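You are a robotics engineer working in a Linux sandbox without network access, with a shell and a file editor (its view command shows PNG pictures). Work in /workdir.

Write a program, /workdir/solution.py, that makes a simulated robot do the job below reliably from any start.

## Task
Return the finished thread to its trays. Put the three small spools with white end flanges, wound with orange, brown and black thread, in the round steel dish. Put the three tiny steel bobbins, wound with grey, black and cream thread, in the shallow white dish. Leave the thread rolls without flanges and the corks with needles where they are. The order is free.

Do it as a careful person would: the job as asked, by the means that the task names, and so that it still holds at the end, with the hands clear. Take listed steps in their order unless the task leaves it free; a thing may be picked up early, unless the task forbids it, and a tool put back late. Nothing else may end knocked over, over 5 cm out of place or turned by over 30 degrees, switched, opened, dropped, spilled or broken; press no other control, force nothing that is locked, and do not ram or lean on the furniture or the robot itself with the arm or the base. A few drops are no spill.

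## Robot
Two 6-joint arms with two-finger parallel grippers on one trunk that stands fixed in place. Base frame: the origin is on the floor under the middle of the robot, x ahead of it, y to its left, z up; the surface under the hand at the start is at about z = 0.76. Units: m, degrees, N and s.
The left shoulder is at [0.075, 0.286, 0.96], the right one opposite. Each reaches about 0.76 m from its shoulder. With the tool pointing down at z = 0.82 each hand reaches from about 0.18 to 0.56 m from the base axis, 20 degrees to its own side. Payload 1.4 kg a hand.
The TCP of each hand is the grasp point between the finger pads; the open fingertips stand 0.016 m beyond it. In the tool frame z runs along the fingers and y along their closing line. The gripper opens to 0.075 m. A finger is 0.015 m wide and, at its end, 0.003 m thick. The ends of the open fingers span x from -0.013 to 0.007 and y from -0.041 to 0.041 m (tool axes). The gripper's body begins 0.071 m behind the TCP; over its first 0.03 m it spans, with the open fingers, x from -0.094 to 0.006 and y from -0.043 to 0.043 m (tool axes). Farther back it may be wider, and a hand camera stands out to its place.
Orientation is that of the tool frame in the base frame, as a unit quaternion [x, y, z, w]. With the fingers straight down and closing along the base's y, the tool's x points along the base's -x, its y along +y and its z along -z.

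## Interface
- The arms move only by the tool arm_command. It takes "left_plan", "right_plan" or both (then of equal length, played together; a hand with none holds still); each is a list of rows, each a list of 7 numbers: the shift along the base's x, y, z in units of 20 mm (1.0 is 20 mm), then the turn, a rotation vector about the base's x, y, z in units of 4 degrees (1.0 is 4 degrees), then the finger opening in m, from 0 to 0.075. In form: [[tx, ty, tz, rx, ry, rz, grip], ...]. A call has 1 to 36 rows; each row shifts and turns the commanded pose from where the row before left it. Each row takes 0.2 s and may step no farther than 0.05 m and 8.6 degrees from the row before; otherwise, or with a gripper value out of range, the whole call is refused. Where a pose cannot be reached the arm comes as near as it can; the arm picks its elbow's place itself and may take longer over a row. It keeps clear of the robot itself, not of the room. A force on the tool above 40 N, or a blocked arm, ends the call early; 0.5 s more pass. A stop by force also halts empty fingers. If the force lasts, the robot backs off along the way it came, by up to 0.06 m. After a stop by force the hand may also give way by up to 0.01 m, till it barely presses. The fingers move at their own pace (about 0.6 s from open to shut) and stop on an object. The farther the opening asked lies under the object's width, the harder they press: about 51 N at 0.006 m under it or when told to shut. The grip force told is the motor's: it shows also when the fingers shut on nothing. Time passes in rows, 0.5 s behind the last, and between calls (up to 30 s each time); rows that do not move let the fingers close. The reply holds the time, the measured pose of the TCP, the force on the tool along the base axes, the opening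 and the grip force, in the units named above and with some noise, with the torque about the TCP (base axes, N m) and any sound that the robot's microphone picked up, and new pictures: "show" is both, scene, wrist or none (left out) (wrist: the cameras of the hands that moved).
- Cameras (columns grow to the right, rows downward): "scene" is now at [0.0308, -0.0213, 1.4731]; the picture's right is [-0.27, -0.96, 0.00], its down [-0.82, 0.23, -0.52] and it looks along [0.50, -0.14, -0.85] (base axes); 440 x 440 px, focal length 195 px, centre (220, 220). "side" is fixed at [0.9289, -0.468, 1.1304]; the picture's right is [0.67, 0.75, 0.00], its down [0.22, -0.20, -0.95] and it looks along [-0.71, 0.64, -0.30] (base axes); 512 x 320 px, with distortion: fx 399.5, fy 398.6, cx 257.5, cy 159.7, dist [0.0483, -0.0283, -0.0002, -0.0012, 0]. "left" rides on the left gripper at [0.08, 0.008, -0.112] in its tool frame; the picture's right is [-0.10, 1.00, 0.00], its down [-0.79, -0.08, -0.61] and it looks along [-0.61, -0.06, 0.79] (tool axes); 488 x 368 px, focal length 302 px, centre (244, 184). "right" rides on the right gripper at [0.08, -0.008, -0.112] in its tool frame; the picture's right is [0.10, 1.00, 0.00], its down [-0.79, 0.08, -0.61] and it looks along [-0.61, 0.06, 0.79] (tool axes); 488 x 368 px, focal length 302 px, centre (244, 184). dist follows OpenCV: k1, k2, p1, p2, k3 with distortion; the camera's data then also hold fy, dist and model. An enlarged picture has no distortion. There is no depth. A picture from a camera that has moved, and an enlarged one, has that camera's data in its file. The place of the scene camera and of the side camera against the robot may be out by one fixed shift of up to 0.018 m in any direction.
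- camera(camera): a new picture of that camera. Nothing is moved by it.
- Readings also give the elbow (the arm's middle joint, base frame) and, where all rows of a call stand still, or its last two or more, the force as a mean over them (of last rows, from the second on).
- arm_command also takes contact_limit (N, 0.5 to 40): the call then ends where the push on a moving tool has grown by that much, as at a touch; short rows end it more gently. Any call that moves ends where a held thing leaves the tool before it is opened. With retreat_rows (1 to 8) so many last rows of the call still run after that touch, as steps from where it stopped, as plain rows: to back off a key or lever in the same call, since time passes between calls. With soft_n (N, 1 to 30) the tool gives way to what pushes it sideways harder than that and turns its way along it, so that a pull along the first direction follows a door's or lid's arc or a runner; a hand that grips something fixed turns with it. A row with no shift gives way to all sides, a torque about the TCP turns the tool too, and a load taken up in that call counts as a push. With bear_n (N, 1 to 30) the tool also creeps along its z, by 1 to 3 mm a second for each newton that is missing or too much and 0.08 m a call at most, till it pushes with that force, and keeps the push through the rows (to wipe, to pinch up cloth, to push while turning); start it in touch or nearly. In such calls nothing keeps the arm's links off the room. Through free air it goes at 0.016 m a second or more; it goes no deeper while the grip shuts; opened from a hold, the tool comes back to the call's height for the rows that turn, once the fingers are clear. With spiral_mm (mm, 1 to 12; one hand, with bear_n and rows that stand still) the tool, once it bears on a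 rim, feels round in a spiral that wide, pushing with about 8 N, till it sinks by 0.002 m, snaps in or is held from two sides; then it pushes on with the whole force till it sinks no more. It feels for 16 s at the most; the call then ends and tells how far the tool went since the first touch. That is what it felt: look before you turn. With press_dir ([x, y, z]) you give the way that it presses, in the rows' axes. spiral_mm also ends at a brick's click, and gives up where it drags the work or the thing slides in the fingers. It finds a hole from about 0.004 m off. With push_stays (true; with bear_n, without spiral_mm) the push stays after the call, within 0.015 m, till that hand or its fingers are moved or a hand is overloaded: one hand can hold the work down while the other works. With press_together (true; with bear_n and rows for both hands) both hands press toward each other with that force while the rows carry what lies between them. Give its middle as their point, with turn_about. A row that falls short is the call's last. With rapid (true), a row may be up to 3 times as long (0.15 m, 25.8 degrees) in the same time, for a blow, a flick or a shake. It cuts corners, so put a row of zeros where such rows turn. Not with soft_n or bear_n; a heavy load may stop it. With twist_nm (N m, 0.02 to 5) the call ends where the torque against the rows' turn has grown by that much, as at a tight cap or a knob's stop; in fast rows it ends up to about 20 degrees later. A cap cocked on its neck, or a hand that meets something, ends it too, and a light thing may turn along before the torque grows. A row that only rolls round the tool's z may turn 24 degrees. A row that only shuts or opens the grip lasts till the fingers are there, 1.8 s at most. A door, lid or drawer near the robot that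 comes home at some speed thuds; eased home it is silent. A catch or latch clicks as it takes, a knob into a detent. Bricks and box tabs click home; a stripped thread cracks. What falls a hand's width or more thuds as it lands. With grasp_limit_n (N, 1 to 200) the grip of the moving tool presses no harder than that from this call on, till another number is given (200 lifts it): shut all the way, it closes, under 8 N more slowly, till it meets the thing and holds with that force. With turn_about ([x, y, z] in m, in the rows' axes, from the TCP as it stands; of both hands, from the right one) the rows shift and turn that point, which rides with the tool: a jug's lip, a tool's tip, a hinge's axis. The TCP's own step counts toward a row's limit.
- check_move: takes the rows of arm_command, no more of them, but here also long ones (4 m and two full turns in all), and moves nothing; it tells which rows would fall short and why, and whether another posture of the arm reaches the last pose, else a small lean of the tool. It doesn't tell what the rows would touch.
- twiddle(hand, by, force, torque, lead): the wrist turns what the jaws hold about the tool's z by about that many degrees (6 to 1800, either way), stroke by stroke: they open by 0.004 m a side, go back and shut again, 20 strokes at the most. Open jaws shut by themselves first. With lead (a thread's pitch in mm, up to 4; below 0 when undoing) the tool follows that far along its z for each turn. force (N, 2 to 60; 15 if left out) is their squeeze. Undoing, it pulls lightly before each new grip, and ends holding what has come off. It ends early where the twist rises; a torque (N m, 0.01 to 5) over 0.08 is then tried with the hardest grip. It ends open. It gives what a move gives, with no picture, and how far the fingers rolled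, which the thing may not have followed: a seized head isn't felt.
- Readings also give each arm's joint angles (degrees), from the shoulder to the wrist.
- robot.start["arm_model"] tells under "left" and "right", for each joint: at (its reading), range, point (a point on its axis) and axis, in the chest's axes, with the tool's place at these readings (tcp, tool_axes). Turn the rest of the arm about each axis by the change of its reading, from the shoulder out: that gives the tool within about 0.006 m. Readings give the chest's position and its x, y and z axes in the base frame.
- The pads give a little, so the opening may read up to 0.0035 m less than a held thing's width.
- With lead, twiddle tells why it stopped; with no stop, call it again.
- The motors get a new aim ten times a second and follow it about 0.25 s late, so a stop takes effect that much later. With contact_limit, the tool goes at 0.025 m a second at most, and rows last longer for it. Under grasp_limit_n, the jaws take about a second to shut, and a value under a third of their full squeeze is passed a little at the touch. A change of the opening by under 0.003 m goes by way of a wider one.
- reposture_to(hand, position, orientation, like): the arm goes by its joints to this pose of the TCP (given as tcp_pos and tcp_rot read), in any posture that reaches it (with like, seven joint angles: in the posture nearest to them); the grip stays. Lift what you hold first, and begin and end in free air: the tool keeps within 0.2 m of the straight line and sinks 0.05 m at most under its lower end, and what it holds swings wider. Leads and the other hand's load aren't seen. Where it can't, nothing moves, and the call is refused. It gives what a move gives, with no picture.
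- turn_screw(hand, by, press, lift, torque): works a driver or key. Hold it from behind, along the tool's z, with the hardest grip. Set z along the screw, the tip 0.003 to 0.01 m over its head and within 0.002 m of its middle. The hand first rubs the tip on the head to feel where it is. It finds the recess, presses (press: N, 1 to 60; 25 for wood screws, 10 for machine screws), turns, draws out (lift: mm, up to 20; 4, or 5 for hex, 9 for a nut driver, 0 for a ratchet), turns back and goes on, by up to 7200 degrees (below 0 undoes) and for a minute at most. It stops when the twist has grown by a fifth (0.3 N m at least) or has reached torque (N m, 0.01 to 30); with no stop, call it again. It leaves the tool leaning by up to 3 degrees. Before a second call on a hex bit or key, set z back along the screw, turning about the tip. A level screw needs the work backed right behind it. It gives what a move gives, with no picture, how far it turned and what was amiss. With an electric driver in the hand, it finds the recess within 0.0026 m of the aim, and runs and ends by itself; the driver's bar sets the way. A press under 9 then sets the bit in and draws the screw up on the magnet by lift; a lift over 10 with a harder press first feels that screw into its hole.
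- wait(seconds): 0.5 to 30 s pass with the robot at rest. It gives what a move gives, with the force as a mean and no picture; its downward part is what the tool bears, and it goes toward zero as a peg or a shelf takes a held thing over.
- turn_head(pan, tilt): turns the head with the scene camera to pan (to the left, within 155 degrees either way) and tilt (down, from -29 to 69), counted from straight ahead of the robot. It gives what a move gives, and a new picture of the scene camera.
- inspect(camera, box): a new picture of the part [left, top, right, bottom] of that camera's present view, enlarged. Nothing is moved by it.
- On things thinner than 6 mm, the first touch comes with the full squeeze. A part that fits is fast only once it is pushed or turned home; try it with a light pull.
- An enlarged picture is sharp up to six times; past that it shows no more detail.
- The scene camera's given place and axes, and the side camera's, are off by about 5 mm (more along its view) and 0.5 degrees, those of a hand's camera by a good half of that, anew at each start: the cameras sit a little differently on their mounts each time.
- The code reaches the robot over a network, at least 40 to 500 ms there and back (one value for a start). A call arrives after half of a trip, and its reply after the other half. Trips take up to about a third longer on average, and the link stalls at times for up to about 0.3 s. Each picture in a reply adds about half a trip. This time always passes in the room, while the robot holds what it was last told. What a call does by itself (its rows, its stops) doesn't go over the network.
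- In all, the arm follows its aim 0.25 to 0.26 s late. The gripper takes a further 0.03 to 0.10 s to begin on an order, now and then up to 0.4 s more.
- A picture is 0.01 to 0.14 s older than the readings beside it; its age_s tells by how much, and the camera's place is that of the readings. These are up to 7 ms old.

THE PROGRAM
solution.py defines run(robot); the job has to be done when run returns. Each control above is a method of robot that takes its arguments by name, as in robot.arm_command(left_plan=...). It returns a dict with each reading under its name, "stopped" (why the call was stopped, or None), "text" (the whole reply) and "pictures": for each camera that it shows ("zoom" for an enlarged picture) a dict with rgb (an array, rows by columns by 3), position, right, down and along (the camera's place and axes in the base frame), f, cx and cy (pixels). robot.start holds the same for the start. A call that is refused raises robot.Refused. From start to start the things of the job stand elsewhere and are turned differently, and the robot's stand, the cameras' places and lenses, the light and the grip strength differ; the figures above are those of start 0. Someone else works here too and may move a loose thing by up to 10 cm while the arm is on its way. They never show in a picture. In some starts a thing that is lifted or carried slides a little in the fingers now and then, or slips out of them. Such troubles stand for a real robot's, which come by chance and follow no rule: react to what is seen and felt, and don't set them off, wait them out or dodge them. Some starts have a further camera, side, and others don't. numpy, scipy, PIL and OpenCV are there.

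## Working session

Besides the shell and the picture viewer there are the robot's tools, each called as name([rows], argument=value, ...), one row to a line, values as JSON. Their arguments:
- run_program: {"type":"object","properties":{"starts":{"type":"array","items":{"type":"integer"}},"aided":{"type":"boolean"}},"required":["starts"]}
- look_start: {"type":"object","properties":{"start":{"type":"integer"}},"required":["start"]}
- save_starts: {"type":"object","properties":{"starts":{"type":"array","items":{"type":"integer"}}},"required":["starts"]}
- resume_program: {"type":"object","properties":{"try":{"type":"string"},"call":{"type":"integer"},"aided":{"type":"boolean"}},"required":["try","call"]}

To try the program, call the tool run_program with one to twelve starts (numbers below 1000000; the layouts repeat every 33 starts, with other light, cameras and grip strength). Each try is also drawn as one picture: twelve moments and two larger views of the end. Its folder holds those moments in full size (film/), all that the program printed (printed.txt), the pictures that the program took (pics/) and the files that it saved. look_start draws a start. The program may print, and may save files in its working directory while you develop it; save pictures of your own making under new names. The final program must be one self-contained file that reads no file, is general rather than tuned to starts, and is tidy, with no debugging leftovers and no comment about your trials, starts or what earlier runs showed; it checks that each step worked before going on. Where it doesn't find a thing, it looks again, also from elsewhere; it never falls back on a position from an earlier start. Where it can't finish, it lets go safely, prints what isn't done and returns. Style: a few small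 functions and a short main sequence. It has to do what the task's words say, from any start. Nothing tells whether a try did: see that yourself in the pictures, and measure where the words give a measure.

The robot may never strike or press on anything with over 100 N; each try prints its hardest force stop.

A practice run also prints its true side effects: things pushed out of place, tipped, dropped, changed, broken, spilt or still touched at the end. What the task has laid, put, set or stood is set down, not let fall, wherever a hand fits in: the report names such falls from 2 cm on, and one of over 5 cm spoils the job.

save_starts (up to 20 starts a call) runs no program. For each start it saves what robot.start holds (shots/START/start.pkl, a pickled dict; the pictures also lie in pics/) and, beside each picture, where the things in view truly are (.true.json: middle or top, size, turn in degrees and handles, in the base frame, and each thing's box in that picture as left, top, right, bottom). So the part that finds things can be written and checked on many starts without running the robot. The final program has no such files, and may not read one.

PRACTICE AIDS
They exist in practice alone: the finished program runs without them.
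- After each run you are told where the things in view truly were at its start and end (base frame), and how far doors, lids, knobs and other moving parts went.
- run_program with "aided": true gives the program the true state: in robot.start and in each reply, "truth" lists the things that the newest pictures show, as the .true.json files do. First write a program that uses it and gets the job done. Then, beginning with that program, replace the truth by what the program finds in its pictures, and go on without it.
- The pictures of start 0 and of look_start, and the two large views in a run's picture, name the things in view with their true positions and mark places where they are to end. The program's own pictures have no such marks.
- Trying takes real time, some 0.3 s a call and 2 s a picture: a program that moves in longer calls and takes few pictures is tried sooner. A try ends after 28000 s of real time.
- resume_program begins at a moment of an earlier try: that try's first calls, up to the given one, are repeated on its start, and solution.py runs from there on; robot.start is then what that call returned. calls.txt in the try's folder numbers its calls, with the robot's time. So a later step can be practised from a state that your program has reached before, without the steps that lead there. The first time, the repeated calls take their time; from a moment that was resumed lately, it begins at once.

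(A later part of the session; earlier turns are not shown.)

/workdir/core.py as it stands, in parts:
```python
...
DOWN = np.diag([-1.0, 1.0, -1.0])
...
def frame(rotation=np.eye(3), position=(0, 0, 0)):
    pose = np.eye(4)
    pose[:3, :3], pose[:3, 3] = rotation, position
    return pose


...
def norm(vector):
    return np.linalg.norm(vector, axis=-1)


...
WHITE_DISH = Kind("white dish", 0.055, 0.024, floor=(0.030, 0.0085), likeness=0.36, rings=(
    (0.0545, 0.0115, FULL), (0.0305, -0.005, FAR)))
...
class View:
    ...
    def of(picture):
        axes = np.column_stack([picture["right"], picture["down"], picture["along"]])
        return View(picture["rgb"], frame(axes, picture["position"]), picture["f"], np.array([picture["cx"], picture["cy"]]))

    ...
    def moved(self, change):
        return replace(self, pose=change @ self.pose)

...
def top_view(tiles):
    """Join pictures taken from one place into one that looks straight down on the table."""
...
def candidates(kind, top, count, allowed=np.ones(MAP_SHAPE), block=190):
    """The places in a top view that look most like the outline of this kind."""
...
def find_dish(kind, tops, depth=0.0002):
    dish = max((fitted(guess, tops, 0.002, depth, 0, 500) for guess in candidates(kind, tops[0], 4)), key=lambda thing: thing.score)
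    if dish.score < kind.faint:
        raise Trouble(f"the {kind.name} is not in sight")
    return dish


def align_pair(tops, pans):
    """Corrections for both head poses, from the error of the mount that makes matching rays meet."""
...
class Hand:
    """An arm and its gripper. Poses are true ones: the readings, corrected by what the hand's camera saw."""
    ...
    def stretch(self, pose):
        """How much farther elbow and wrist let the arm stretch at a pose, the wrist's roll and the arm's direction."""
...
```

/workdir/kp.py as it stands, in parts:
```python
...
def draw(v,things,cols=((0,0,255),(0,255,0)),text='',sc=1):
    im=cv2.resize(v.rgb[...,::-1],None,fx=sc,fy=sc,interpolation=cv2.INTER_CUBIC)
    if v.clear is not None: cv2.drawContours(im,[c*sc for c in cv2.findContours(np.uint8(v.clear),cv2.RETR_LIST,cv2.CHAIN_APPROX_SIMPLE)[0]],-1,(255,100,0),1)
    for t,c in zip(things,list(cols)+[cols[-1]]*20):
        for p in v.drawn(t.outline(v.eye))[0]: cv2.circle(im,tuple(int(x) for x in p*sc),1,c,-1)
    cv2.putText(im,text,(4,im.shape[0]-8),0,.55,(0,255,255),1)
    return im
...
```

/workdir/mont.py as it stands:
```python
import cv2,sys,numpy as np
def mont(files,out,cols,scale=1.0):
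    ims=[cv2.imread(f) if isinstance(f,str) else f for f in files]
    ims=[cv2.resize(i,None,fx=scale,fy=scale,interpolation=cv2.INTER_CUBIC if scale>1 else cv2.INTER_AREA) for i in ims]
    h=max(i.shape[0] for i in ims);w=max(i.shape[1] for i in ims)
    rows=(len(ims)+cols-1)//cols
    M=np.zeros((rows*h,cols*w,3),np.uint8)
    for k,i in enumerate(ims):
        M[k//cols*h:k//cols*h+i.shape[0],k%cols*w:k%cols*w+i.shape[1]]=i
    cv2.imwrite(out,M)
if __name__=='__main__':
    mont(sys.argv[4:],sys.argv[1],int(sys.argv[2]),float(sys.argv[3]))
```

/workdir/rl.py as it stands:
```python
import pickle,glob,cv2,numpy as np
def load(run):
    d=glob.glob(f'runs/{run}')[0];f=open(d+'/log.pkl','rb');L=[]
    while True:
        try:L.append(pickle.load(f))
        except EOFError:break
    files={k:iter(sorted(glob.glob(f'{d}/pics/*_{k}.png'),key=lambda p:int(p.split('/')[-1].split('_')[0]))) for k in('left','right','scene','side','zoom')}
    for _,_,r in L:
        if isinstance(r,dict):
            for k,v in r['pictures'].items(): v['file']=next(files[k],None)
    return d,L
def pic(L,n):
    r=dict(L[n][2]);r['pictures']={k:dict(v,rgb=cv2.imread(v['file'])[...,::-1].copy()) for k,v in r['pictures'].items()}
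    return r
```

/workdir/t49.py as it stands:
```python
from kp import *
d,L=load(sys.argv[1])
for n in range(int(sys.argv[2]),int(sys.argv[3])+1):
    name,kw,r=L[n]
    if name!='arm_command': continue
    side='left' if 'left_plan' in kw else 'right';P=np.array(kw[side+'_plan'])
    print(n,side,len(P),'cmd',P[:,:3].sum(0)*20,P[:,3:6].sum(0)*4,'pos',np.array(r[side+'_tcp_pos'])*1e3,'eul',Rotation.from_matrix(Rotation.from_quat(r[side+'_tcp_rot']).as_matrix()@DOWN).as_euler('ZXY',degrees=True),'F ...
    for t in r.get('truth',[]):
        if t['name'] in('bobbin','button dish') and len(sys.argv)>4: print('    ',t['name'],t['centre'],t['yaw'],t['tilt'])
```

View /workdir/v/a.png

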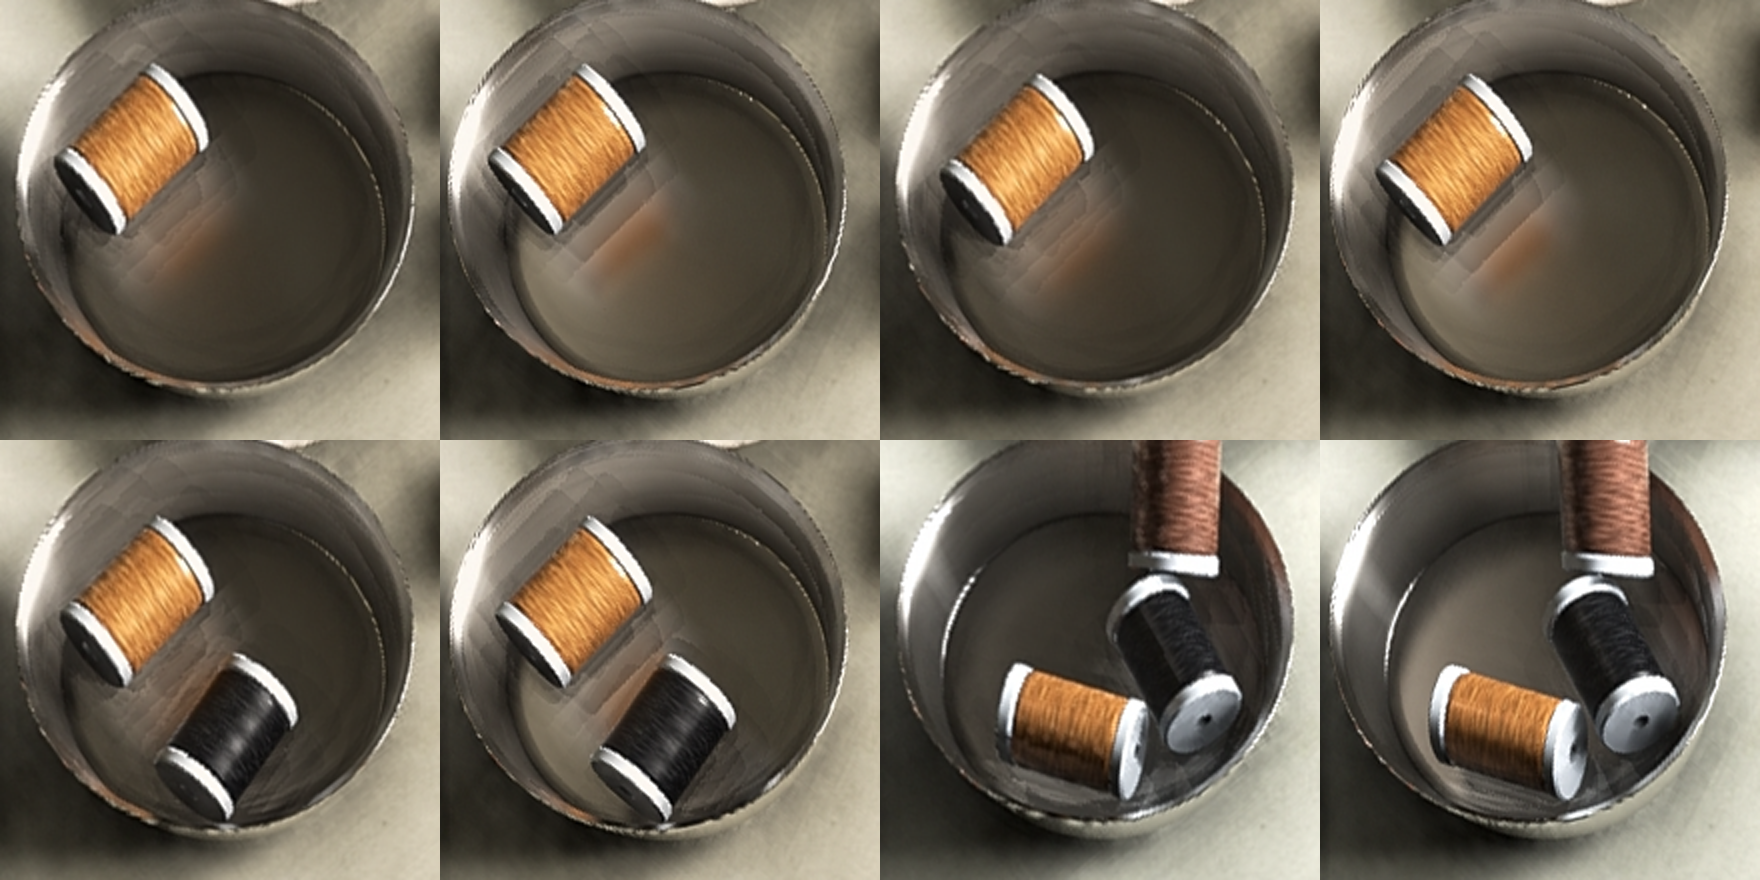

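```bash
cd /workdir && grep -v "shift z13[0-9] \[0. 0. 0" runs/022_start745092/dev.txt | grep -B16 -A6 "NOTE.*force" | cut -c1-330; echo ======; grep -v "shift z" runs/022_start918885/dev.txt | grep -v "  look\|  fit\|  grip" | cut -c1-300
```

```text
[256 388s] SCENE (-40, 58) st[360.1  74.6  21. ]U 0.65 | wh[496.2  52.9  12. ]U 0.81 | sp[325.   68.9  31. ]141/0 21.22 | sp[443.1 -46.   17. ]98/0 13.46 | sp[373.   36.1  31. ]20/0 13.38 | bo[ 430.7 -163.5   10.4]3/0 9.35 | bo[ 337.7 -162.     5.5]U 9.33 | bo[ 395.  -161.3   10.4]14/0 9.20 | bo[436.4 -15.7  10.4]96/0 7.34
[256 388s] GRASP right [ 395.2 -162.1   22.1  104.7   -0.     5.7] open 26 cost 3.9
[259 415s]   look 0.54 off [  4.8 -16.9  -0.1] skew [-2.9  2.9 -2.6] at [ 395.  -167.    91.9  105.2   -0.8    7.6]
[259 415s]   fit bobbin [-0.7  1.7 -0.1] 0.92 0.40
[261 420s]   look 0.56 off [  5.8 -17.9  -0.2] skew [-3.3  3.1 -2.8] at [ 394.8 -161.    63.9  104.4    0.4    6.5]
[261 420s]   fit bobbin [-0.7  2.1 -0.2] 0.77 0.33
[262 426s]   shift z45 [-0.3  0.1  0.3] F [-1.8, -1.6, -0.1]
[263 426s]   look 0.56 off [  6.2 -18.1   0.5] skew [-4.2  3.3 -2.8] at [ 394.7 -160.    45.8  104.6    0.7    7.2]
[263 426s]   fit bobbin [-0.8  2.  -0. ] 0.72 0.32
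[263 426s]   shift z44 [0.3 0.1 1.9] F [-1.4, -0.7, -0.7]
[264 432s]   shift z34 [-0.6 -0.4 -1. ] F [-2.3, -0.9, -0.5]
[265 434s]   shift z22 [-0.3 -0.4  1.7] F [-1.2, -0.6, -0.4]
[265 434s]   shift z22 [-0.3 -0.4  1.7] F [-1.2, -0.6, -0.4]
[266 437s]   grip 0.0 -> 11.3 [ 395.1 -162.4   23.9  104.6    0.5    7.1]
[266 437s] RELEASE white dish [476.7  45.4  36.8 -70.3   9.    4.1] cost 0.4
[267 442s]   shift z82 [ 0.5 -1.4 -0.9] F [-0.6, -0.7, -0.6]
[269 450s] NOTE stopped in row 2 (right hand): the force on the tool passed its limit at 40 N (the readings are from after the stop); the commanded pose is now the measured one []
[269 450s] TROUBLE the right arm was stopped: stopped in row 2 (right hand): the force on the tool passed its limit at 40 N (the readings are from after the stop); the commanded pose is now the measured one
[270 453s]   shift z83 [-7.7 -4.8 23.3] F [-10.7, -8.9, -1.4]
[289 464s] TROUBLE the steel dish is not in sight
[307 471s] SCENE (-40, 58) st[359.9  74.6  21. ]U 0.70 | wh[496.2  52.9  12. ]U 0.82 | sp[325.   68.9  31. ]141/0 22.85 | sp[372.9  36.1  31. ]20/0 13.60 | sp[443.2 -46.1  17. ]98/0 12.95 | bo[ 430.8 -163.5   10.4]2/0 9.51 | bo[ 337.6 -162.2    5.5]U 9.27
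[307 471s] RELEASE white dish [478.9  46.8  36.9 147.9  -9.3   4. ] cost 0.5
[307 471s]   shift z129 [0. 0. 0.] F [0.6, -1.2, 0.0]
======
[20 15s] SCENE (40, 58) st[459.   78.5  21. ]U 0.63 | wh[595.1  58.4  12. ]U 0.76 | sp[465.5 -54.3  17. ]173/0 16.88 | sp[386.9 -55.2  17. ]173/0 15.53 | sp[530.5 -49.4  17. ]175/0 14.13 | bo[ 531.6 -157.9   10.4]2/0 15.04 | bo[ 423.7 -141.     5.5]U 14.11 | bo[ 496.  -155.8   10.4]14/0 11.00
[20 15s] GRASP left [387.2 -52.2  21.4 -96.6   0.  -13.3] open 66 cost 4.6
[20 15s] FAULT ghost [ -8.7 -22.7   0. ]
[25 54s] TROUBLE the spool is not where it was
[45 76s] SCENE (40, 58) st[459.   78.5  21. ]U 0.64 | wh[595.1  58.5  12. ]U 0.78 | sp[386.8 -55.3  17. ]173/0 16.05 | sp[465.5 -54.3  17. ]173/0 15.86 | sp[530.6 -49.5  17. ]175/0 14.08 | sp[574.  -50.2  17. ]179/0 6.90 | bo[ 531.6 -157.9   10.4]3/0 15.83 | bo[ 423.7 -141.     5.5]U 13.70 | bo[ 495
[45 76s] GRASP right [462.8 -54.3  22.3  -3.8   2.7  -8.2] open 53 cost 0.5
[57 127s] RELEASE steel dish [470.1  50.4  41.9 -64.2  12.8  -3.7] cost 0.9
[87 173s] SCENE (40, 58) st[459.3  78.8  20.9]U 0.59 | wh[595.1  58.4  12. ]U 0.78 | sp[470.3  50.6  31. ]117/0 22.40 | sp[386.8 -55.2  17. ]173/0 16.84 | sp[530.8 -49.3  17. ]175/0 14.88 | bo[ 531.6 -157.9   10.4]3/0 15.48 | bo[ 423.7 -141.     5.5]U 14.06 | bo[ 495.9 -155.7   10.4]16/0 12.35
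[87 173s] GRASP right [527.  -49.1  22.   -4.8   1.4 -23.1] open 52 cost 0.9
[98 226s] RELEASE steel dish [424.3  84.8  42.8  83.7  -8.9 -18.9] cost 2.7
[128 273s] SCENE (40, 58) st[459.2  78.8  21. ]U 0.63 | wh[595.1  58.4  12. ]U 0.77 | sp[470.3  50.7  31. ]117/0 22.31 | sp[386.8 -55.3  17. ]173/0 16.04 | sp[427.1  83.5  31. ]81/0 9.33 | bo[ 531.6 -157.8   10.4]4/0 15.46 | bo[ 423.8 -141.     5.5]U 14.10 | bo[ 495.9 -156.    10.4]15/0 11.32
[128 273s] GRASP right [ 423.5 -138.9   18.5  -72.8   -1.1   -0.2] open 37 cost 3.3
[137 319s] RELEASE white dish [594.5  41.1  35.5 -74.4  32.    0.7] cost 2.4
[139 327s] FAULT drop bobbin [470.2 -90.2  80.3 -73.2  -1.2   0. ]
[141 332s] TROUBLE the fingers are empty
[160 346s] SCENE (40, 58) st[459.2  78.7  21. ]U 0.63 | wh[595.1  58.5  12. ]U 0.76 | sp[470.4  50.7  31. ]117/0 22.02 | sp[386.8 -55.2  17. ]173/0 15.70 | sp[427.1  83.6  31. ]82/0 9.47 | bo[ 531.6 -157.8   10.4]4/0 15.56 | bo[ 441.9 -116.     5.5]U 15.51 | bo[ 496.  -155.9   10.4]14/0 10.66
[160 346s] GRASP right [ 440.7 -114.1   18.5  -58.6    0.    -1.2] open 38 cost 6.0
[169 393s] RELEASE white dish [590.5  39.9  35.4 -74.   31.9   0.5] cost 2.0
[199 438s] SCENE (40, 58) st[459.1  78.7  21. ]U 0.66 | wh[595.1  58.5  12. ]U 0.69 | sp[470.3  50.7  31. ]117/0 21.82 | sp[386.7 -54.7  17. ]173/0 15.08 | sp[427.2  83.6  31. ]82/0 9.31 | bo[ 531.5 -157.9   10.4]3/0 15.76 | bo[601.2  40.7  14. ]U 13.28 | bo[ 496.  -155.8   10.4]15/0 11.49
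[199 438s] GRASP right [ 496.4 -157.2   22.1  105.8   -0.     2.8] open 27 cost 4.3
[210 494s] RELEASE white dish [572.2  49.7  35.9 -71.8  28.7   2.5] cost 1.3
[241 544s] SCENE (40, 58) st[459.4  78.8  21. ]U 0.63 | wh[595.2  58.5  12. ]U 0.70 | sp[470.4  50.7  31. ]117/0 22.24 | sp[386.7 -54.7  17. ]172/0 15.90 | sp[427.2  83.5  31. ]82/0 9.31 | sp[375.1 -84.5  17. ]167/0 6.91 | bo[584.3  52.9  18.9]12/0 15.15 | bo[ 531.6 -157.9   10.4]3/0 15.09 | bo[606.
[241 544s] GRASP right [ 531.2 -156.7   22.1  -85.6    1.8    3.8] open 26 cost 1.1
[252 596s] RELEASE white dish [587.7  73.1  33.9  87.2 -35.7 -25.8] cost 3.4
[252 596s] FAULT dish [-63.6  21.5   0. ]
[257 613s] TROUBLE the white dish is not where it was
[276 628s] SCENE (40, 58) st[459.2  78.7  21. ]U 0.64 | wh[595.1  58.4  12. ]U 0.70 | sp[470.4  50.7  31. ]117/0 23.18 | sp[386.8 -54.8  17. ]172/0 16.01 | sp[427.1  83.6  31. ]82/0 9.67 | sp[374.5 -84.6  17. ]165/0 7.14 | bo[584.1  53.5  18.9]16/0 18.13 | bo[601.6  40.3  14. ]U 8.12
[276 628s] RELEASE white dish [604.9  69.6  33.5 -67.5  38.3  -3. ] cost 3.9
[304 683s] SCENE (40, 58) st[459.1  78.9  21. ]U 0.64 | wh[595.   58.4  12. ]U 0.69 | sp[470.3  50.7  31. ]117/0 23.07 | sp[386.7 -54.6  17. ]173/0 15.96 | sp[427.1  83.6  31. ]82/0 9.85 | sp[375.4 -84.5  17. ]167/0 6.88 | bo[599.   35.8  14. ]U 10.40 | bo[572.1  63.1  14. ]U 8.88 | bo[568.3  48.   
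[304 683s] GRASP right [386.4 -56.5  22.2  75.9   2.8   1.4] open 69 cost 7.0
[316 744s] RELEASE steel dish [488.1  94.1  38.   26.7   5.4 -30.3] cost 1.9
[318 751s] FAULT drop spool [416.6  -0.9  83.4  75.6   2.2   1.4]
[320 758s] TROUBLE the fingers are empty
[339 770s] SCENE (40, 58) st[458.9  78.5  21.1]U 0.66 | wh[595.1  58.4  12. ]U 0.69 | sp[470.5  50.8  31. ]117/0 23.35 | sp[ 503.1 -144.7   17. ]63/0 12.35 | sp[427.3  83.5  31. ]82/0 10.58 | bo[599.1  35.9  14. ]U 12.17 | bo[572.2  62.8  14. ]U 8.93 | bo[567.9  47.8  18.9]91/0 7.08
[339 770s] GRASP right [ 501.8 -146.9   21.7   64.    -1.9   -6.3] open 52 cost 0.4
[351 827s] RELEASE steel dish [482.1 107.1  46.7 117.4 -22.8 -21. ] cost 2.6
[381 875s] SCENE (40, 58) st[459.1  78.4  21. ]U 0.59 | wh[595.1  58.4  12. ]U 0.68 | sp[470.3  50.9  31. ]117/0 20.92 | sp[486.8 108.   31. ]129/0 10.82 | sp[427.3  83.7  31. ]82/0 9.06 | bo[598.9  36.   14. ]U 13.15 | bo[572.4  63.   14. ]U 9.76
[399 892s] SCENE (-40, 58) st[459.5  78.4  21. ]U 0.64 | wh[595.2  58.3  12. ]U 0.70 | sp[470.5  50.8  31. ]117/0 18.98 | sp[427.5  83.8  31. ]81/0 11.54 | sp[486.9 108.   31. ]129/0 10.28 | bo[599.3  35.8  14. ]U 11.09 | bo[572.7  63.   14. ]U 10.24 | bo[568.6  48.   18.9]91/0 7.74
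```

```bash
cd /workdir && python t49.py 022_start745092 265 272; python - <<'E'
from kp import *
d,L=load('022_start745092')
for n in (268,269,270):
    print(n); print(np.array(L[n][1]['right_plan'])[:4]*[20,20,20,4,4,4,1]); print(L[n][2]['text'])
print(L[0][2]['arm_model']['right']['range'])
E
ls runs/022_start745092/film; grep -n "FAULT\|TROUBLE" runs/022_start745092/dev.txt | cut -c1-150
```

```text
265 right 10 cmd [  0.4   0.3 -10.8] [-0.  0.  0.] pos [ 387.9 -142.4  783.3] eul [107.3  -3.7   4. ] F [-1.2, -0.6, -0.4] J [34.5, 34.0, 0.0, 109.0, 34.7, 94.9, -72.7]
266 right 3 cmd [0. 0. 0.] [0. 0. 0.] pos [ 388.1 -142.3  783.4] eul [107.3  -3.8   4. ] F [-0.2, 0.4, -0.2] J [34.5, 34.0, 0.0, 109.0, 34.7, 94.9, -72.7]
267 right 16 cmd [-0.  -0.  57.8] [-0.  0.  0.] pos [ 388.6 -143.7  840.3] eul [107.3  -3.5   4.1] F [-0.6, -0.7, -0.6] J [34.4, 27.2, 0.0, 104.4, 46.2, 94.9, -72.9]
268 right 36 cmd [ 78.8 209.9  -4.6] [   5.3    0.3 -174.9] pos [490.4  83.6 841.1] eul [-67.9  10.    2.3] F [-6.1, -4.7, -3.8] J [37.6, 71.6, 0.0, 24.8, 73.4, 90.5, 105.4]
269 right 4 cmd [ 2.3 -0.7  5.5] [ 0.5 -0.7 -0.3] pos [486.3  78.2 812.1] eul [-68.    7.6   1.7] F [8.6, 6.6, -1.7] J [37.5, 73.0, 0.0, 28.0, 71.2, 90.5, 105.4]
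270 right 12 cmd [-10.3  -7.2  30. ] [-0.  0.  0.] pos [477.1  72.9 865.4] eul [-68.    9.    1.9] F [-10.7, -8.9, -1.4] J [37.6, 63.9, 0.0, 34.2, 72.8, 90.5, 105.5]
271 right 29 cmd [-153.3 -424.8   24.1] [-2.9  3.1 70.5] pos [ 324.1 -350.3  888.2] eul [2.3 4.6 3.2] F [0.6, -1.2, 0.0] J [-11.0, 16.0, 0.0, 108.3, 59.9, 86.1, -13.5]
268
[[ 2.5  6.5  0.   0.   0.3 -5.5  0. ]
 [ 2.5  6.5  0.   0.1  0.3 -5.5  0. ]
 [ 2.5  6.5  0.   0.1  0.3 -5.5  0. ]
 [ 2.5  6.5  0.   0.1  0.2 -5.5  0. ]]
time_s: 449.5
left_tcp_pos: [0.3288, 0.3699, 0.8903]
left_tcp_rot: [-0.001, 1.0, 0.001, 0.0]
left_force: [-0.4, 0.2, 0.1]
left_ft_torque: [-0.02, -0.03, -0.02]
left_gripper_width: 0.075
left_finger_force: 0.2
left_joint angles: [-12.6, 13.8, 0.0, 109.8, 56.3, 90.1, -12.5]
left_elbow: [0.1416, 0.3185, 1.2168]
right_tcp_pos: [0.4904, 0.0836, 0.8411]
right_tcp_rot: [0.555, 0.827, 0.083, 0.032]
right_force: [-6.1, -4.7, -3.8]
right_ft_torque: [0.52, -0.61, 0.03]
right_gripper_width: 0.0113
right_finger_force: 6.1
right_joint angles: [37.6, 71.6, 0.0, 24.8, 73.4, 90.5, 105.4]
right_elbow: [0.2748, -0.1367, 1.0435]
right joints allow a turn about the tool's z of: [10.0, 0.0]
chest position: [0.0001, -0.0001, 0.9601]
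chest axes: [[1.0, 0.0, 0.0], [0.0, 1.0, 0.0], [0.0, 0.0, 1.0]]
head pan, tilt: [40.0, 58.0]
269
[[ 4.1 -1.2 10.1  0.9 -1.2 -0.5  0. ]
 [-3.3  1.  -8.1 -0.7  1.   0.4  0. ]
 [ 2.5 -0.7  6.2  0.6 -0.8 -0.3  0. ]
 [-1.1  0.3 -2.6 -0.2  0.3  0.1  0. ]]
time_s: 450.3
left_tcp_pos: [0.3288, 0.3699, 0.8903]
left_tcp_rot: [-0.001, 1.0, 0.001, 0.0]
left_force: [1.0, 0.3, 0.3]
left_ft_torque: [-0.01, -0.02, 0.03]
left_gripper_width: 0.075
left_finger_force: 0.1
left_joint angles: [-12.6, 13.8, 0.0, 109.8, 56.3, 90.1, -12.5]
left_elbow: [0.1416, 0.3185, 1.2168]
right_tcp_pos: [0.4863, 0.0782, 0.8121]
right_tcp_rot: [0.557, 0.828, 0.063, 0.025]
right_force: [8.6, 6.6, -1.7]
right_ft_torque: [-0.02, -0.05, 0.0]
right_gripper_width: 0.0113
right_finger_force: 6.4
right_joint angles: [37.5, 73.0, 0.0, 28.0, 71.2, 90.5, 105.4]
right_elbow: [0.2753, -0.135, 1.0372]
right joints allow a turn about the tool's z of: [10.0, 0.0]
chest position: [0.0001, -0.0001, 0.9601]
chest axes: [[1.0, 0.0, 0.0], [0.0, 1.0, 0.0], [0.0, 0.0, 1.0]]
head pan, tilt: [40.0, 58.0]
stops so far: 1, the hardest at 40 N
stopped in row 2 (right hand): the force on the tool passed its limit at 40 N (the readings are from after the stop); the commanded pose is now the measured one
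270
[[-6.3 -4.7  7.5  0.   0.   0.   0. ]
 [-1.2 -0.8  7.5  0.   0.   0.   0. ]
 [-1.3 -0.9  7.5  0.   0.   0.   0. ]
 [-1.4 -0.9  7.5  0.   0.   0.   0. ]]
time_s: 453.3
left_tcp_pos: [0.3287, 0.3699, 0.8903]
left_tcp_rot: [-0.001, 1.0, 0.001, 0.0]
left_force: [0.2, 0.1, 0.2]
left_ft_torque: [0.0, 0.01, -0.02]
left_gripper_width: 0.075
left_finger_force: 0.0
left_joint angles: [-12.6, 13.8, 0.0, 109.8, 56.3, 90.1, -12.5]
left_elbow: [0.1416, 0.3185, 1.2168]
right_tcp_pos: [0.4771, 0.0729, 0.8654]
right_tcp_rot: [0.556, 0.827, 0.074, 0.03]
right_force: [-10.7, -8.9, -1.4]
right_ft_torque: [0.07, -0.05, 0.03]
right_gripper_width: 0.0113
right_finger_force: 5.6
right_joint angles: [37.6, 63.9, 0.0, 34.2, 72.8, 90.5, 105.5]
right_elbow: [0.2654, -0.1393, 1.0759]
right joints allow a turn about the tool's z of: [10.0, -10.0]
chest position: [0.0001, -0.0001, 0.9601]
chest axes: [[1.0, 0.0, 0.0], [0.0, 1.0, 0.0], [0.0, 0.0, 1.0]]
head pan, tilt: [40.0, 58.0]
stops so far: 1, the hardest at 40 N
[[-148.0, 173.0], [-88.0, 118.0], [0.0, 0.0], [2.0, 175.0], [-88.0, 88.0], [2.0, 178.0], [-118.0, 118.0]]
00_0s.png
01_116s.png
02_251s.png
03_460s.png
04_530s.png
05_668s.png
06_766s.png
07_831s.png
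08_895s.png
09_955s.png
10_1040s.png
11_1050s.png
1:[20 13s] TROUBLE the steel dish is not in sight
43:[91 170s] FAULT dish [-67.  -22.4   0. ]
46:[95 182s] TROUBLE the steel dish is not where it was
47:[114 193s] TROUBLE the steel dish is not in sight
76:[177 316s] FAULT drop spool [409.5  23.3  90.5  -2.2  -0.4 -15. ]
78:[179 324s] TROUBLE the fingers are empty
79:[198 336s] TROUBLE the steel dish is not in sight
82:[216 344s] FAULT ghost [32.7 -1.8  0. ]
86:[219 369s] TROUBLE the bobbin is not where it was
87:[238 380s] TROUBLE the steel dish is not in sight
106:[269 450s] TROUBLE the right arm was stopped: stopped in row 2 (right hand): the force on the tool passed its limit at 40 N (the readings are from
108:[289 464s] TROUBLE the steel dish is not in sight
121:[338 525s] TROUBLE the steel dish is not in sight
147:[398 627s] TROUBLE the steel dish is not in sight
165:[431 703s] FAULT drop spool [402.2  38.   90.9 120.9  -6.3   1.5]
167:[433 710s] TROUBLE the fingers are empty
168:[452 720s] TROUBLE the steel dish is not in sight
194:[512 825s] TROUBLE the steel dish is not in sight
210:[539 877s] TROUBLE FAULT sticky
212:[559 891s] TROUBLE the steel dish is not in sight
225:[607 955s] TROUBLE the steel dish is not in sight
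250:[664 1042s] TROUBLE the steel dish is not in sight
```

```bash
cd /workdir && python - <<'E'
from kp import *
ims=[cv2.imread('runs/022_start745092/film/'+f) for f in ('00_0s.png','03_460s.png','04_530s.png')]
print([i.shape for i in ims])
mont(ims,'v/a.png',3,1)
E
grep -n "RELEASE\|stopped" runs/022_start745092/dev.txt | cut -c1-150; grep -l "stopped" runs/01[5-9]*/dev.txt runs/02*/dev.txt
```

```text
[(400, 640, 3), (400, 640, 3), (400, 640, 3)]
17:[49 76s] RELEASE steel dish [372.   38.   41.6 110.1  -0.8  -0.6] cost 0.3
42:[91 170s] RELEASE steel dish [328.4  71.3  41.3 -38.9   1.5   2.8] cost 2.4
49:[132 200s] RELEASE steel dish [327.5  72.   40.1 -39.8   2.4   0.4] cost 2.4
74:[175 309s] RELEASE steel dish [388.4  93.8  42.4 112.3 -13.2  -9.2] cost 0.8
103:[266 437s] RELEASE white dish [476.7  45.4  36.8 -70.3   9.    4.1] cost 0.4
105:[269 450s] NOTE stopped in row 2 (right hand): the force on the tool passed its limit at 40 N (the readings are from after the stop); the commande
106:[269 450s] TROUBLE the right arm was stopped: stopped in row 2 (right hand): the force on the tool passed its limit at 40 N (the readings are from
110:[307 471s] RELEASE white dish [478.9  46.8  36.9 147.9  -9.3   4. ] cost 0.5
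137:[368 586s] RELEASE white dish [494.3  34.5  33.9 -28.3  13.6 -14.9] cost 0.7
163:[429 695s] RELEASE steel dish [371.9 102.3  43.4  30.9  15.8 -12.9] cost 1.0
184:[482 784s] RELEASE steel dish [362.9 109.4  44.8  -0.3   7.5  -3.7] cost 0.6
209:[539 877s] RELEASE white dish [486.5  65.1  34.7  75.2 -12.4 -22.6] cost 1.2
214:[577 898s] RELEASE table [398.8 -77.5  24.4 -26.4   0.5  -0.3] cost 10.3
215:[577 898s] RELEASE table [398.8 -77.5  24.4 -26.4   0.5  -0.3] cost 10.3
240:[634 1003s] RELEASE white dish [500.4  68.8  32.   81.   -3.4   2.3] cost 0.3
runs/022_start463244/dev.txt
runs/022_start745092/dev.txt
```

View /workdir/v/a.png

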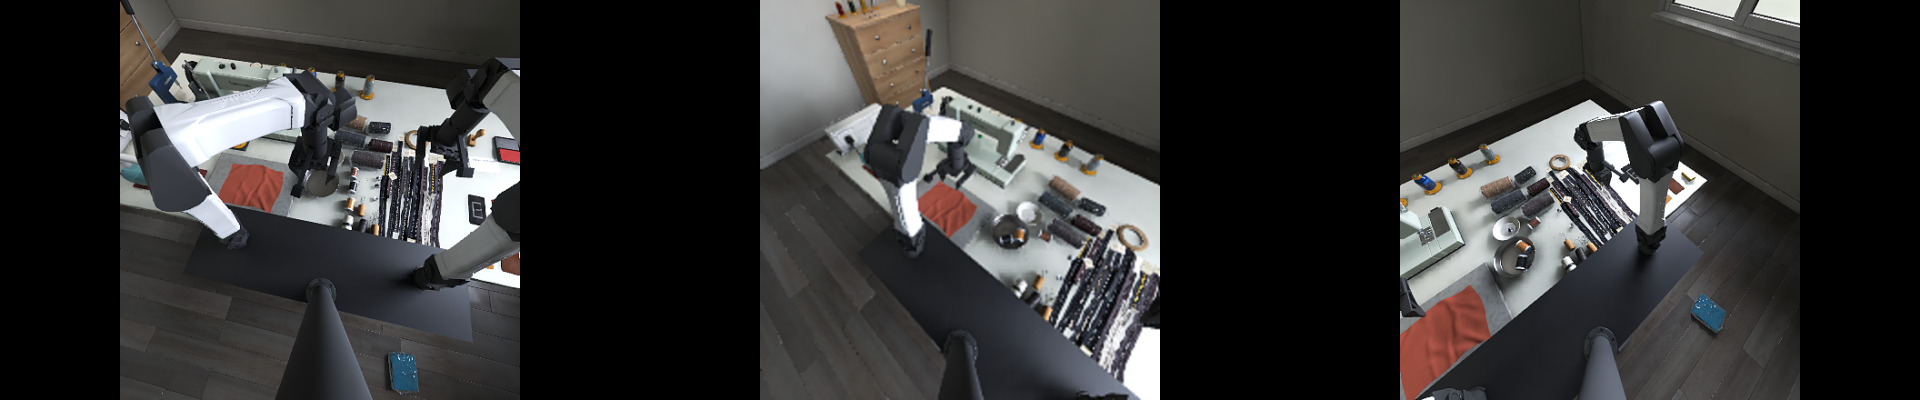

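```bash
cd /workdir && cat > t73.py <<'E'
from kp import *
import os
for d in sorted(sum((glob.glob(f'runs/{p}_*') for p in sys.argv[1:]),[])):
    _,L=load(os.path.basename(d))
    for n in range(1,len(L)):
        name,kw,r=L[n]
        if name!='arm_command' or not isinstance(r,dict) or not isinstance(L[n-1][2],dict): continue
        side='left' if 'left_plan' in kw else 'right';P=np.array(kw[side+'_plan'])
        m=n-1
        while side+'_tcp_pos' not in L[m][2]: m-=1
        e=(np.array(r[side+'_tcp_pos'])-L[m][2][side+'_tcp_pos'])*1e3-P[:,:3].sum(0)*20
        if norm(e)>15 or r[side+'_joint angles'][3]<26: print(d[5:],n,side[0],len(P),'turn',P[:,3:6].sum(0)*4,'err',e,'F',r[side+'_force'],'J',r[side+'_joint angles'],'short' if 'short' in r['text'] else '')
E
python t73.py 019 020 021 022 | cut -c1-200 > v/o.txt; wc -l v/o.txt; head -70 v/o.txt
```

```text
29 v/o.txt
019_start3115 283 r 13 turn [-0.  0.  0.] err [ 2.3  2.3 21.2] F [2.0, 2.6, 8.8] J [52.5, 46.9, 0.0, 78.0, 56.3, 92.5, -30.3] 
019_start3115 284 r 11 turn [-0.  0.  0.] err [-10.    1.   15.5] F [1.6, 3.8, 14.0] J [53.2, 46.5, 0.0, 80.0, 55.7, 91.0, -29.9] 
019_start3115 285 r 12 turn [-0.  0.  0.] err [ -0.6  -4.7 -27.9] F [-3.7, -3.4, 2.7] J [52.7, 46.4, 0.0, 79.8, 56.8, 91.2, -30.3] 
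019_start9748 181 l 30 turn [-20.5 -16.3 -73.7] err [1.5 1.2 2.9] F [0.7, -0.4, -0.8] J [41.5, 66.7, 0.0, 20.9, 72.2, 72.4, -20.6] 
020_start265222 28 l 13 turn [0. 0. 0.] err [ 3.3 -4.5 28.6] F [-1.1, 1.8, 15.8] J [46.4, 28.6, 0.0, 106.8, 32.3, 81.9, -52.3] 
020_start265222 29 l 12 turn [0. 0. 0.] err [  2.1 -19.8  -3. ] F [-3.4, 1.0, 11.9] J [46.6, 32.2, 0.0, 110.1, 22.2, 78.7, -51.6] 
020_start265222 30 l 12 turn [0. 0. 0.] err [ -5.   23.4 -25.4] F [0.1, 0.0, -0.1] J [46.3, 31.1, 0.0, 110.0, 28.0, 82.0, -52.5] 
020_start486691 234 r 36 turn [-12.4   0.2 199.2] err [ 0.9 -5.4 -1.8] F [0.2, -0.1, -1.7] J [43.8, 77.8, 0.0, 15.4, 72.4, 104.9, -70.8] 
020_start549334 28 l 13 turn [0. 0. 0.] err [  7.5 -21.1  23.7] F [-1.6, 0.5, 4.6] J [41.1, 40.1, 0.0, 90.8, 30.8, 67.5, -55.8] 
020_start549334 29 l 13 turn [0. 0. 0.] err [  6.4 -24.7  14.3] F [-1.9, -2.0, 7.0] J [40.4, 38.9, 0.0, 97.1, 21.6, 64.2, -56.5] 
020_start549334 30 l 12 turn [0. 0. 0.] err [-13.6  45.1 -37.4] F [3.9, -3.2, -0.8] J [39.3, 37.8, 0.0, 97.9, 31.5, 69.7, -57.7] 
020_start839014 28 l 13 turn [0. 0. 0.] err [ 3.1 -2.2 22.8] F [-2.1, 1.8, 8.2] J [44.1, 47.9, 0.0, 75.1, 52.3, 79.0, -53.7] 
020_start839014 31 l 17 turn [0. 0. 0.] err [ -6.9   5.4 -19.5] F [0.9, 0.2, -1.0] J [44.3, 46.7, 0.0, 73.5, 57.2, 79.4, -53.7] 
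021_start249788 155 r 36 turn [  20.6    8.6 -174.3] err [-50.  -76.7  13.5] F [-2.2, -1.8, 0.5] J [28.8, 73.7, 0.0, 20.1, 71.4, 75.5, 54.4] short
021_start249788 156 r 4 turn [ 0.5 -0.7 -0.3] err [ -3.7   0.4 -16.3] F [8.8, 4.9, -2.9] J [28.9, 73.9, 0.0, 22.1, 70.0, 75.5, 54.7] 
022_start262866 222 r 28 turn [  5.1   8.  -88.2] err [11.6  1.4  2.5] F [-2.9, -1.0, -1.2] J [17.7, 66.1, 0.0, 22.7, 85.1, 80.5, 105.8] 
022_start36445 72 l 11 turn [0. 0. 0.] err [ 9.4 -4.8 17.3] F [-2.3, 1.2, 5.4] J [24.5, 46.2, 0.0, 76.0, 53.5, 92.8, 10.4] 
022_start36445 73 l 11 turn [0. 0. 0.] err [ 1.2 -0.2 15.7] F [-6.0, 2.2, 11.0] J [24.6, 45.9, 0.0, 76.8, 52.3, 93.1, 10.4] 
022_start36445 74 l 12 turn [0. 0. 0.] err [ -9.6   5.2 -26.3] F [3.2, -1.3, 0.7] J [24.7, 46.1, 0.0, 76.0, 55.8, 92.8, 10.6] 
022_start387000 200 l 30 turn [-22.2 -11.5 -77.7] err [4.6 3.4 6.8] F [-3.1, 3.1, -0.4] J [44.6, 66.6, 0.0, 19.0, 71.5, 72.4, -25.7] short
022_start463244 256 l 3 turn [0. 0. 0.] err [ 9.6 -3.8 12.2] F [0.0, -0.6, 2.3] J [43.7, 58.6, 0.0, 62.2, 33.4, 77.1, -29.2] 
022_start463244 257 l 15 turn [0. 0. 0.] err [ -9.2   4.8 -17.3] F [4.2, -4.4, -0.3] J [43.9, 56.2, 0.0, 58.9, 41.7, 76.8, -29.1] 
022_start463244 320 l 25 turn [ 1.   3.2 54.3] err [-54.1 245.6  -1.5] F [2.9, -0.1, -0.4] J [7.8, 17.2, 0.0, 106.0, 56.7, 89.2, 24.7] 
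022_start745092 268 r 36 turn [   5.3    0.3 -174.9] err [23.  17.4  5.4] F [-6.1, -4.7, -3.8] J [37.6, 71.6, 0.0, 24.8, 73.4, 90.5, 105.4] 
022_start745092 269 r 4 turn [ 0.5 -0.7 -0.3] err [ -6.4  -4.7 -34.5] F [8.6, 6.6, -1.7] J [37.5, 73.0, 0.0, 28.0, 71.2, 90.5, 105.4] 
022_start745092 270 r 12 turn [-0.  0.  0.] err [ 1.1  1.9 23.3] F [-10.7, -8.9, -1.4] J [37.6, 63.9, 0.0, 34.2, 72.8, 90.5, 105.5] 
022_start745092 308 r 36 turn [ -0.7  -7.1 148.9] err [25.5 14.1 21.5] F [-6.7, -7.3, -3.3] J [45.2, 66.5, 0.0, 21.0, 77.4, 90.0, -102.9] short
022_start745092 309 r 2 turn [ 0.4 -0.4 -0.2] err [ -0.6  -0.  -22.4] F [3.0, 3.6, -3.0] J [45.2, 67.6, 0.0, 22.9, 75.5, 90.1, -102.8] 
022_start745092 310 r 12 turn [ 0.1 -1.6  2.1] err [-19.7 -22.2   8. ] F [-1.1, -2.3, 0.6] J [46.0, 50.8, 0.0, 62.6, 58.1, 90.6, -104.2] 
```

```bash
cd /workdir && cat > t74.py <<'E'
from kp import *
for a in sys.argv[1:]:
    run,n=a.split(':');n=int(n);_,L=load(run);name,kw,r=L[n]
    side='left' if 'left_plan' in kw else 'right';P=np.array(kw[side+'_plan']);m=n-1
    while side+'_tcp_pos' not in L[m][2]: m-=1
    h=Hand.__new__(Hand);h.side=side;h.reading=L[m][2];h.offset=np.zeros(3);h.skew=Rotation.identity()
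    h.shoulder=np.r_[L[0][2]["arm_model"][side]["point"][0][:2], 0] + L[0][2]["chest position"]
    T=h.tool;out=[]
    for row in P:
        T=frame(Rotation.from_rotvec(row[3:6]*4,degrees=True).as_matrix()@T[:3,:3],T[:3,3]+row[:3]*.02)
        pose=np.r_[T[:3, 3], Rotation.from_matrix(T[:3, :3] @ DOWN).as_euler("ZXY")]
        s,roll,_=h.stretch(pose);out.append((s*1e3,np.degrees(roll)))
    print(a,'dt',r['time_s']-L[m][2]['time_s']);print(np.round(out).astype(int).T)
    h.reading=r;print('end',h.stretch(h.pose)[0]*1e3,r[side+'_joint angles'],[l for l in r['text'].split('\n') if 'short' in l])
E
python t74.py 022_start745092:268 022_start745092:308 021_start249788:155 020_start486691:234 022_start262866:222 022_start387000:200 019_start9748:181
```

```text
022_start745092:268 dt 7.899999999999977
[[131 119 108  96  86  76  66  57  48  41  33  27  21  18  16  14  12  10   8   6   4   1  -4  -4  -4  -4  -4  -3  -3  -4  -4  -5  -5  -7  -4  -6]
 [ 67  61  56  50  45  39  34  28  23  18  13   7   2   3   8  14  19  25  30  35  41  46  52  58  63  69  75  81  87  93  99 105 105 105 105 105]]
end -8.505515867135438 [37.6, 71.6, 0.0, 24.8, 73.4, 90.5, 105.4] []
022_start745092:308 dt 18.30000000000001
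[[119 117 116 113 111 108 105 101  98  94  90  86  82  77  73  69  64  60  55  50  46  40  33  27  20  13   6  -1  -9 -16 -16 -17 -16 -17 -16 -17]
 [ 15  16  18  20  21  23  25  27  30  32  34  37  40  43  46  49  52  56  59  63  67  71  75  79  83  87  92  96 100 105 105 105 105 105 105 105]]
end -9.489444568256733 [45.2, 66.5, 0.0, 21.0, 77.4, 90.0, -102.9] ['right hand out of reach, approached as far as the arm can: row 30 (row 30: joint 4 at its end (1 is at the shoulder); short by 0.009 m and 2.0 degrees)']
021_start249788:155 dt 5.699999999999989
[[ 26  12   5   6   7   8   9   9  10  11  11   9   8   6   5   3   2   1   0  -1  -2  -4  -7 -10 -13 -15 -17 -13  -7  -3   0   2   2   0   3   1]
 [ 67  61  56  50  45  40  34  29  24  19  14   9   4   1   6  12  17  22  28  34  40  45  51  57  63  70  76  82  87  93  99 105 105 105 105 105]]
end -9.97790226403794 [28.8, 73.7, 0.0, 20.1, 71.4, 75.5, 54.4] ["right hand out of reach, approached as far as the arm can: row 24 (row 24: the arm can't take that pose from this posture; short by 0.01 m and 3.0 degrees)"]
020_start486691:234 dt 7.800000000000068
[[75 65 54 44 33 23 14 16 17 18 16 15 13 12 11 10  9  9  9  9  9  9  8  8  7  6  6  5  5  4  4  3  1 -2 -4 -6]
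 [93 88 83 78 74 69 64 60 55 51 46 42 38 33 29 25 20 16 12  7  3  1  6 10 15 20 24 29 34 39 45 50 55 60 66 71]]
end -10.267482946718975 [43.8, 77.8, 0.0, 15.4, 72.4, 104.9, -70.8] []
022_start262866:222 dt 22.899999999999977
[[118 112 105  98  90  83  75  68  61  54  47  40  34  28  22  17  11   5  -3  -8  -8  -9  -8  -9  -8  -9  -8  -8]
 [  6   1   7  13  20  26  32  38  44  49  55  61  66  72  78  83  89  95 100 106 106 106 106 106 106 106 106 106]]
end -8.507473968252244 [17.7, 66.1, 0.0, 22.7, 85.1, 80.5, 105.8] []
022_start387000:200 dt 23.299999999999955
[[151 154 156 157 158 157 156 153 148 140 131 121 111  99  88  75  62  48  34  18   2 -15 -15 -15 -14 -15 -14 -15 -14 -15]
 [  4   3   3   3   3   3   3   4   4   5   6   7   9  10  12  14  16  18  20  22  24  26  26  26  26  26  26  26  26  26]]
end -9.898723180465584 [44.6, 66.6, 0.0, 19.0, 71.5, 72.4, -25.7] ["left hand out of reach, approached as far as the arm can: row 22 (row 22: the arm can't take that pose from this posture; short by 0.005 m and 1.0 degrees)"]
019_start9748:181 dt 21.80000000000001
[[128 132 136 138 140 140 140 138 136 129 121 113 104  94  83  72  60  48  34  20   6 -10 -10 -10  -9 -10  -9 -10  -9 -10]
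 [  4   4   3   3   3   2   2   3   3   4   4   5   6   7   9  10  12  13  15  17  19  21  21  21  21  21  21  21  21  21]]
end -9.128488645798182 [41.5, 66.7, 0.0, 20.9, 72.2, 72.4, -20.6] []
```

```bash
cd /workdir && cat > t75.py <<'E'
from kp import *
import os
def surveys(run):
    d,L=load(run);groups=[]
    for n in range(1,len(L)):
        if L[n][0]=='turn_head': groups.append((L[n][1],[]))
        if L[n][0]=='inspect': groups[-1][1].append(n)
    for a,b in zip(groups[::2],groups[1::2]):
        yield a[0],[[View.of(pic(L,n)['pictures']['zoom']) for n in g[1]] for g in (a,b)]
if __name__=='__main__':
    ims=[]
    for i,(o,sides) in enumerate(surveys(sys.argv[1])):
        if i>3:break
        tops=lambda ch:[top_view([t.moved(c) for t in ts]) for ts,c in zip(sides,ch)]
        al=align_pair(tops([frame(),frame()]),(o['pan'],-o['pan']));T=tops(al)
        ds=[find_dish(WHITE_DISH,[t],depth=.02) for t in T]
        print(o,[(d.centre*1e3,round(d.score,2)) for d in ds])
        for t,d in zip(T,ds):
            print('   ',[(g.centre*1e3,round(float(g.score),1)) for g in candidates(WHITE_DISH,t,4)])
            if i<2: ims.append(draw(t,[d]))
    mont(ims,'v/a.png',2,.9)
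E
python t75.py 022_start745092
```

```text
{'pan': 40, 'tilt': 58} [(array([495.7,  55.3, 768.9]), np.float64(0.84)), (array([500.9,  52. , 762.2]), np.float64(0.82))]
    [(array([493.6,  55.6, 772. ]), 17.4), (array([ 662.7, -315.7,  772. ]), 9.6), (array([617.1, 265.6, 772. ]), 4.7), (array([579.3, 265.6, 772. ]), 4.5)]
    [(array([493.5,  50.5, 772. ]), 17.8), (array([ 662.6, -323.1,  772. ]), 10.4), (array([617. , -50.9, 772. ]), 5.0), (array([ 609.1, -182.3,  772. ]), 4.5)]
{'pan': -40, 'tilt': 58} [(array([496.2,  50.2, 768.6]), np.float64(0.82)), (array([496. ,  55.7, 769.1]), np.float64(0.83))]
    [(array([493.5,  50.5, 772. ]), 17.9), (array([ 662.6, -323.1,  772. ]), 10.3), (array([617., -51., 772.]), 4.9), (array([ 609.9, -183.1,  772. ]), 4.8)]
    [(array([493.6,  56.4, 772. ]), 17.3), (array([ 663.5, -315.6,  772. ]), 9.8), (array([617.1, 265.6, 772. ]), 5.0), (array([352. ,  83.9, 772. ]), 4.8)]
{'pan': 40, 'tilt': 58} [(array([495.7,  55.5, 769.2]), np.float64(0.84)), (array([496.1,  50.4, 768.4]), np.float64(0.81))]
    [(array([493.6,  56.4, 772. ]), 17.2), (array([ 663.5, -315.6,  772. ]), 10.0), (array([617.1, 265.6, 772. ]), 5.1), (array([579.3, 265.6, 772. ]), 5.0)]
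    [(array([493.5,  50.5, 772. ]), 18.7), (array([ 662.6, -323.1,  772. ]), 10.1), (array([347.2,  72.5, 772. ]), 5.1), (array([617., -51., 772.]), 5.1)]
{'pan': 40, 'tilt': 58} [(array([496.3,  55.4, 768.2]), np.float64(0.83)), (array([495.6,  50.4, 768.9]), np.float64(0.81))]
    [(array([493.6,  55.6, 772. ]), 16.9), (array([ 662.7, -315.7,  772. ]), 9.6), (array([617.1, 265.6, 772. ]), 4.9), (array([579.3, 265.6, 772. ]), 4.7)]
    [(array([493.5,  50.5, 772. ]), 18.1), (array([ 662.6, -323.1,  772. ]), 10.5), (array([347.2,  72.5, 772. ]), 5.0), (array([ 503.7, -119.4,  772. ]), 4.5)]
```

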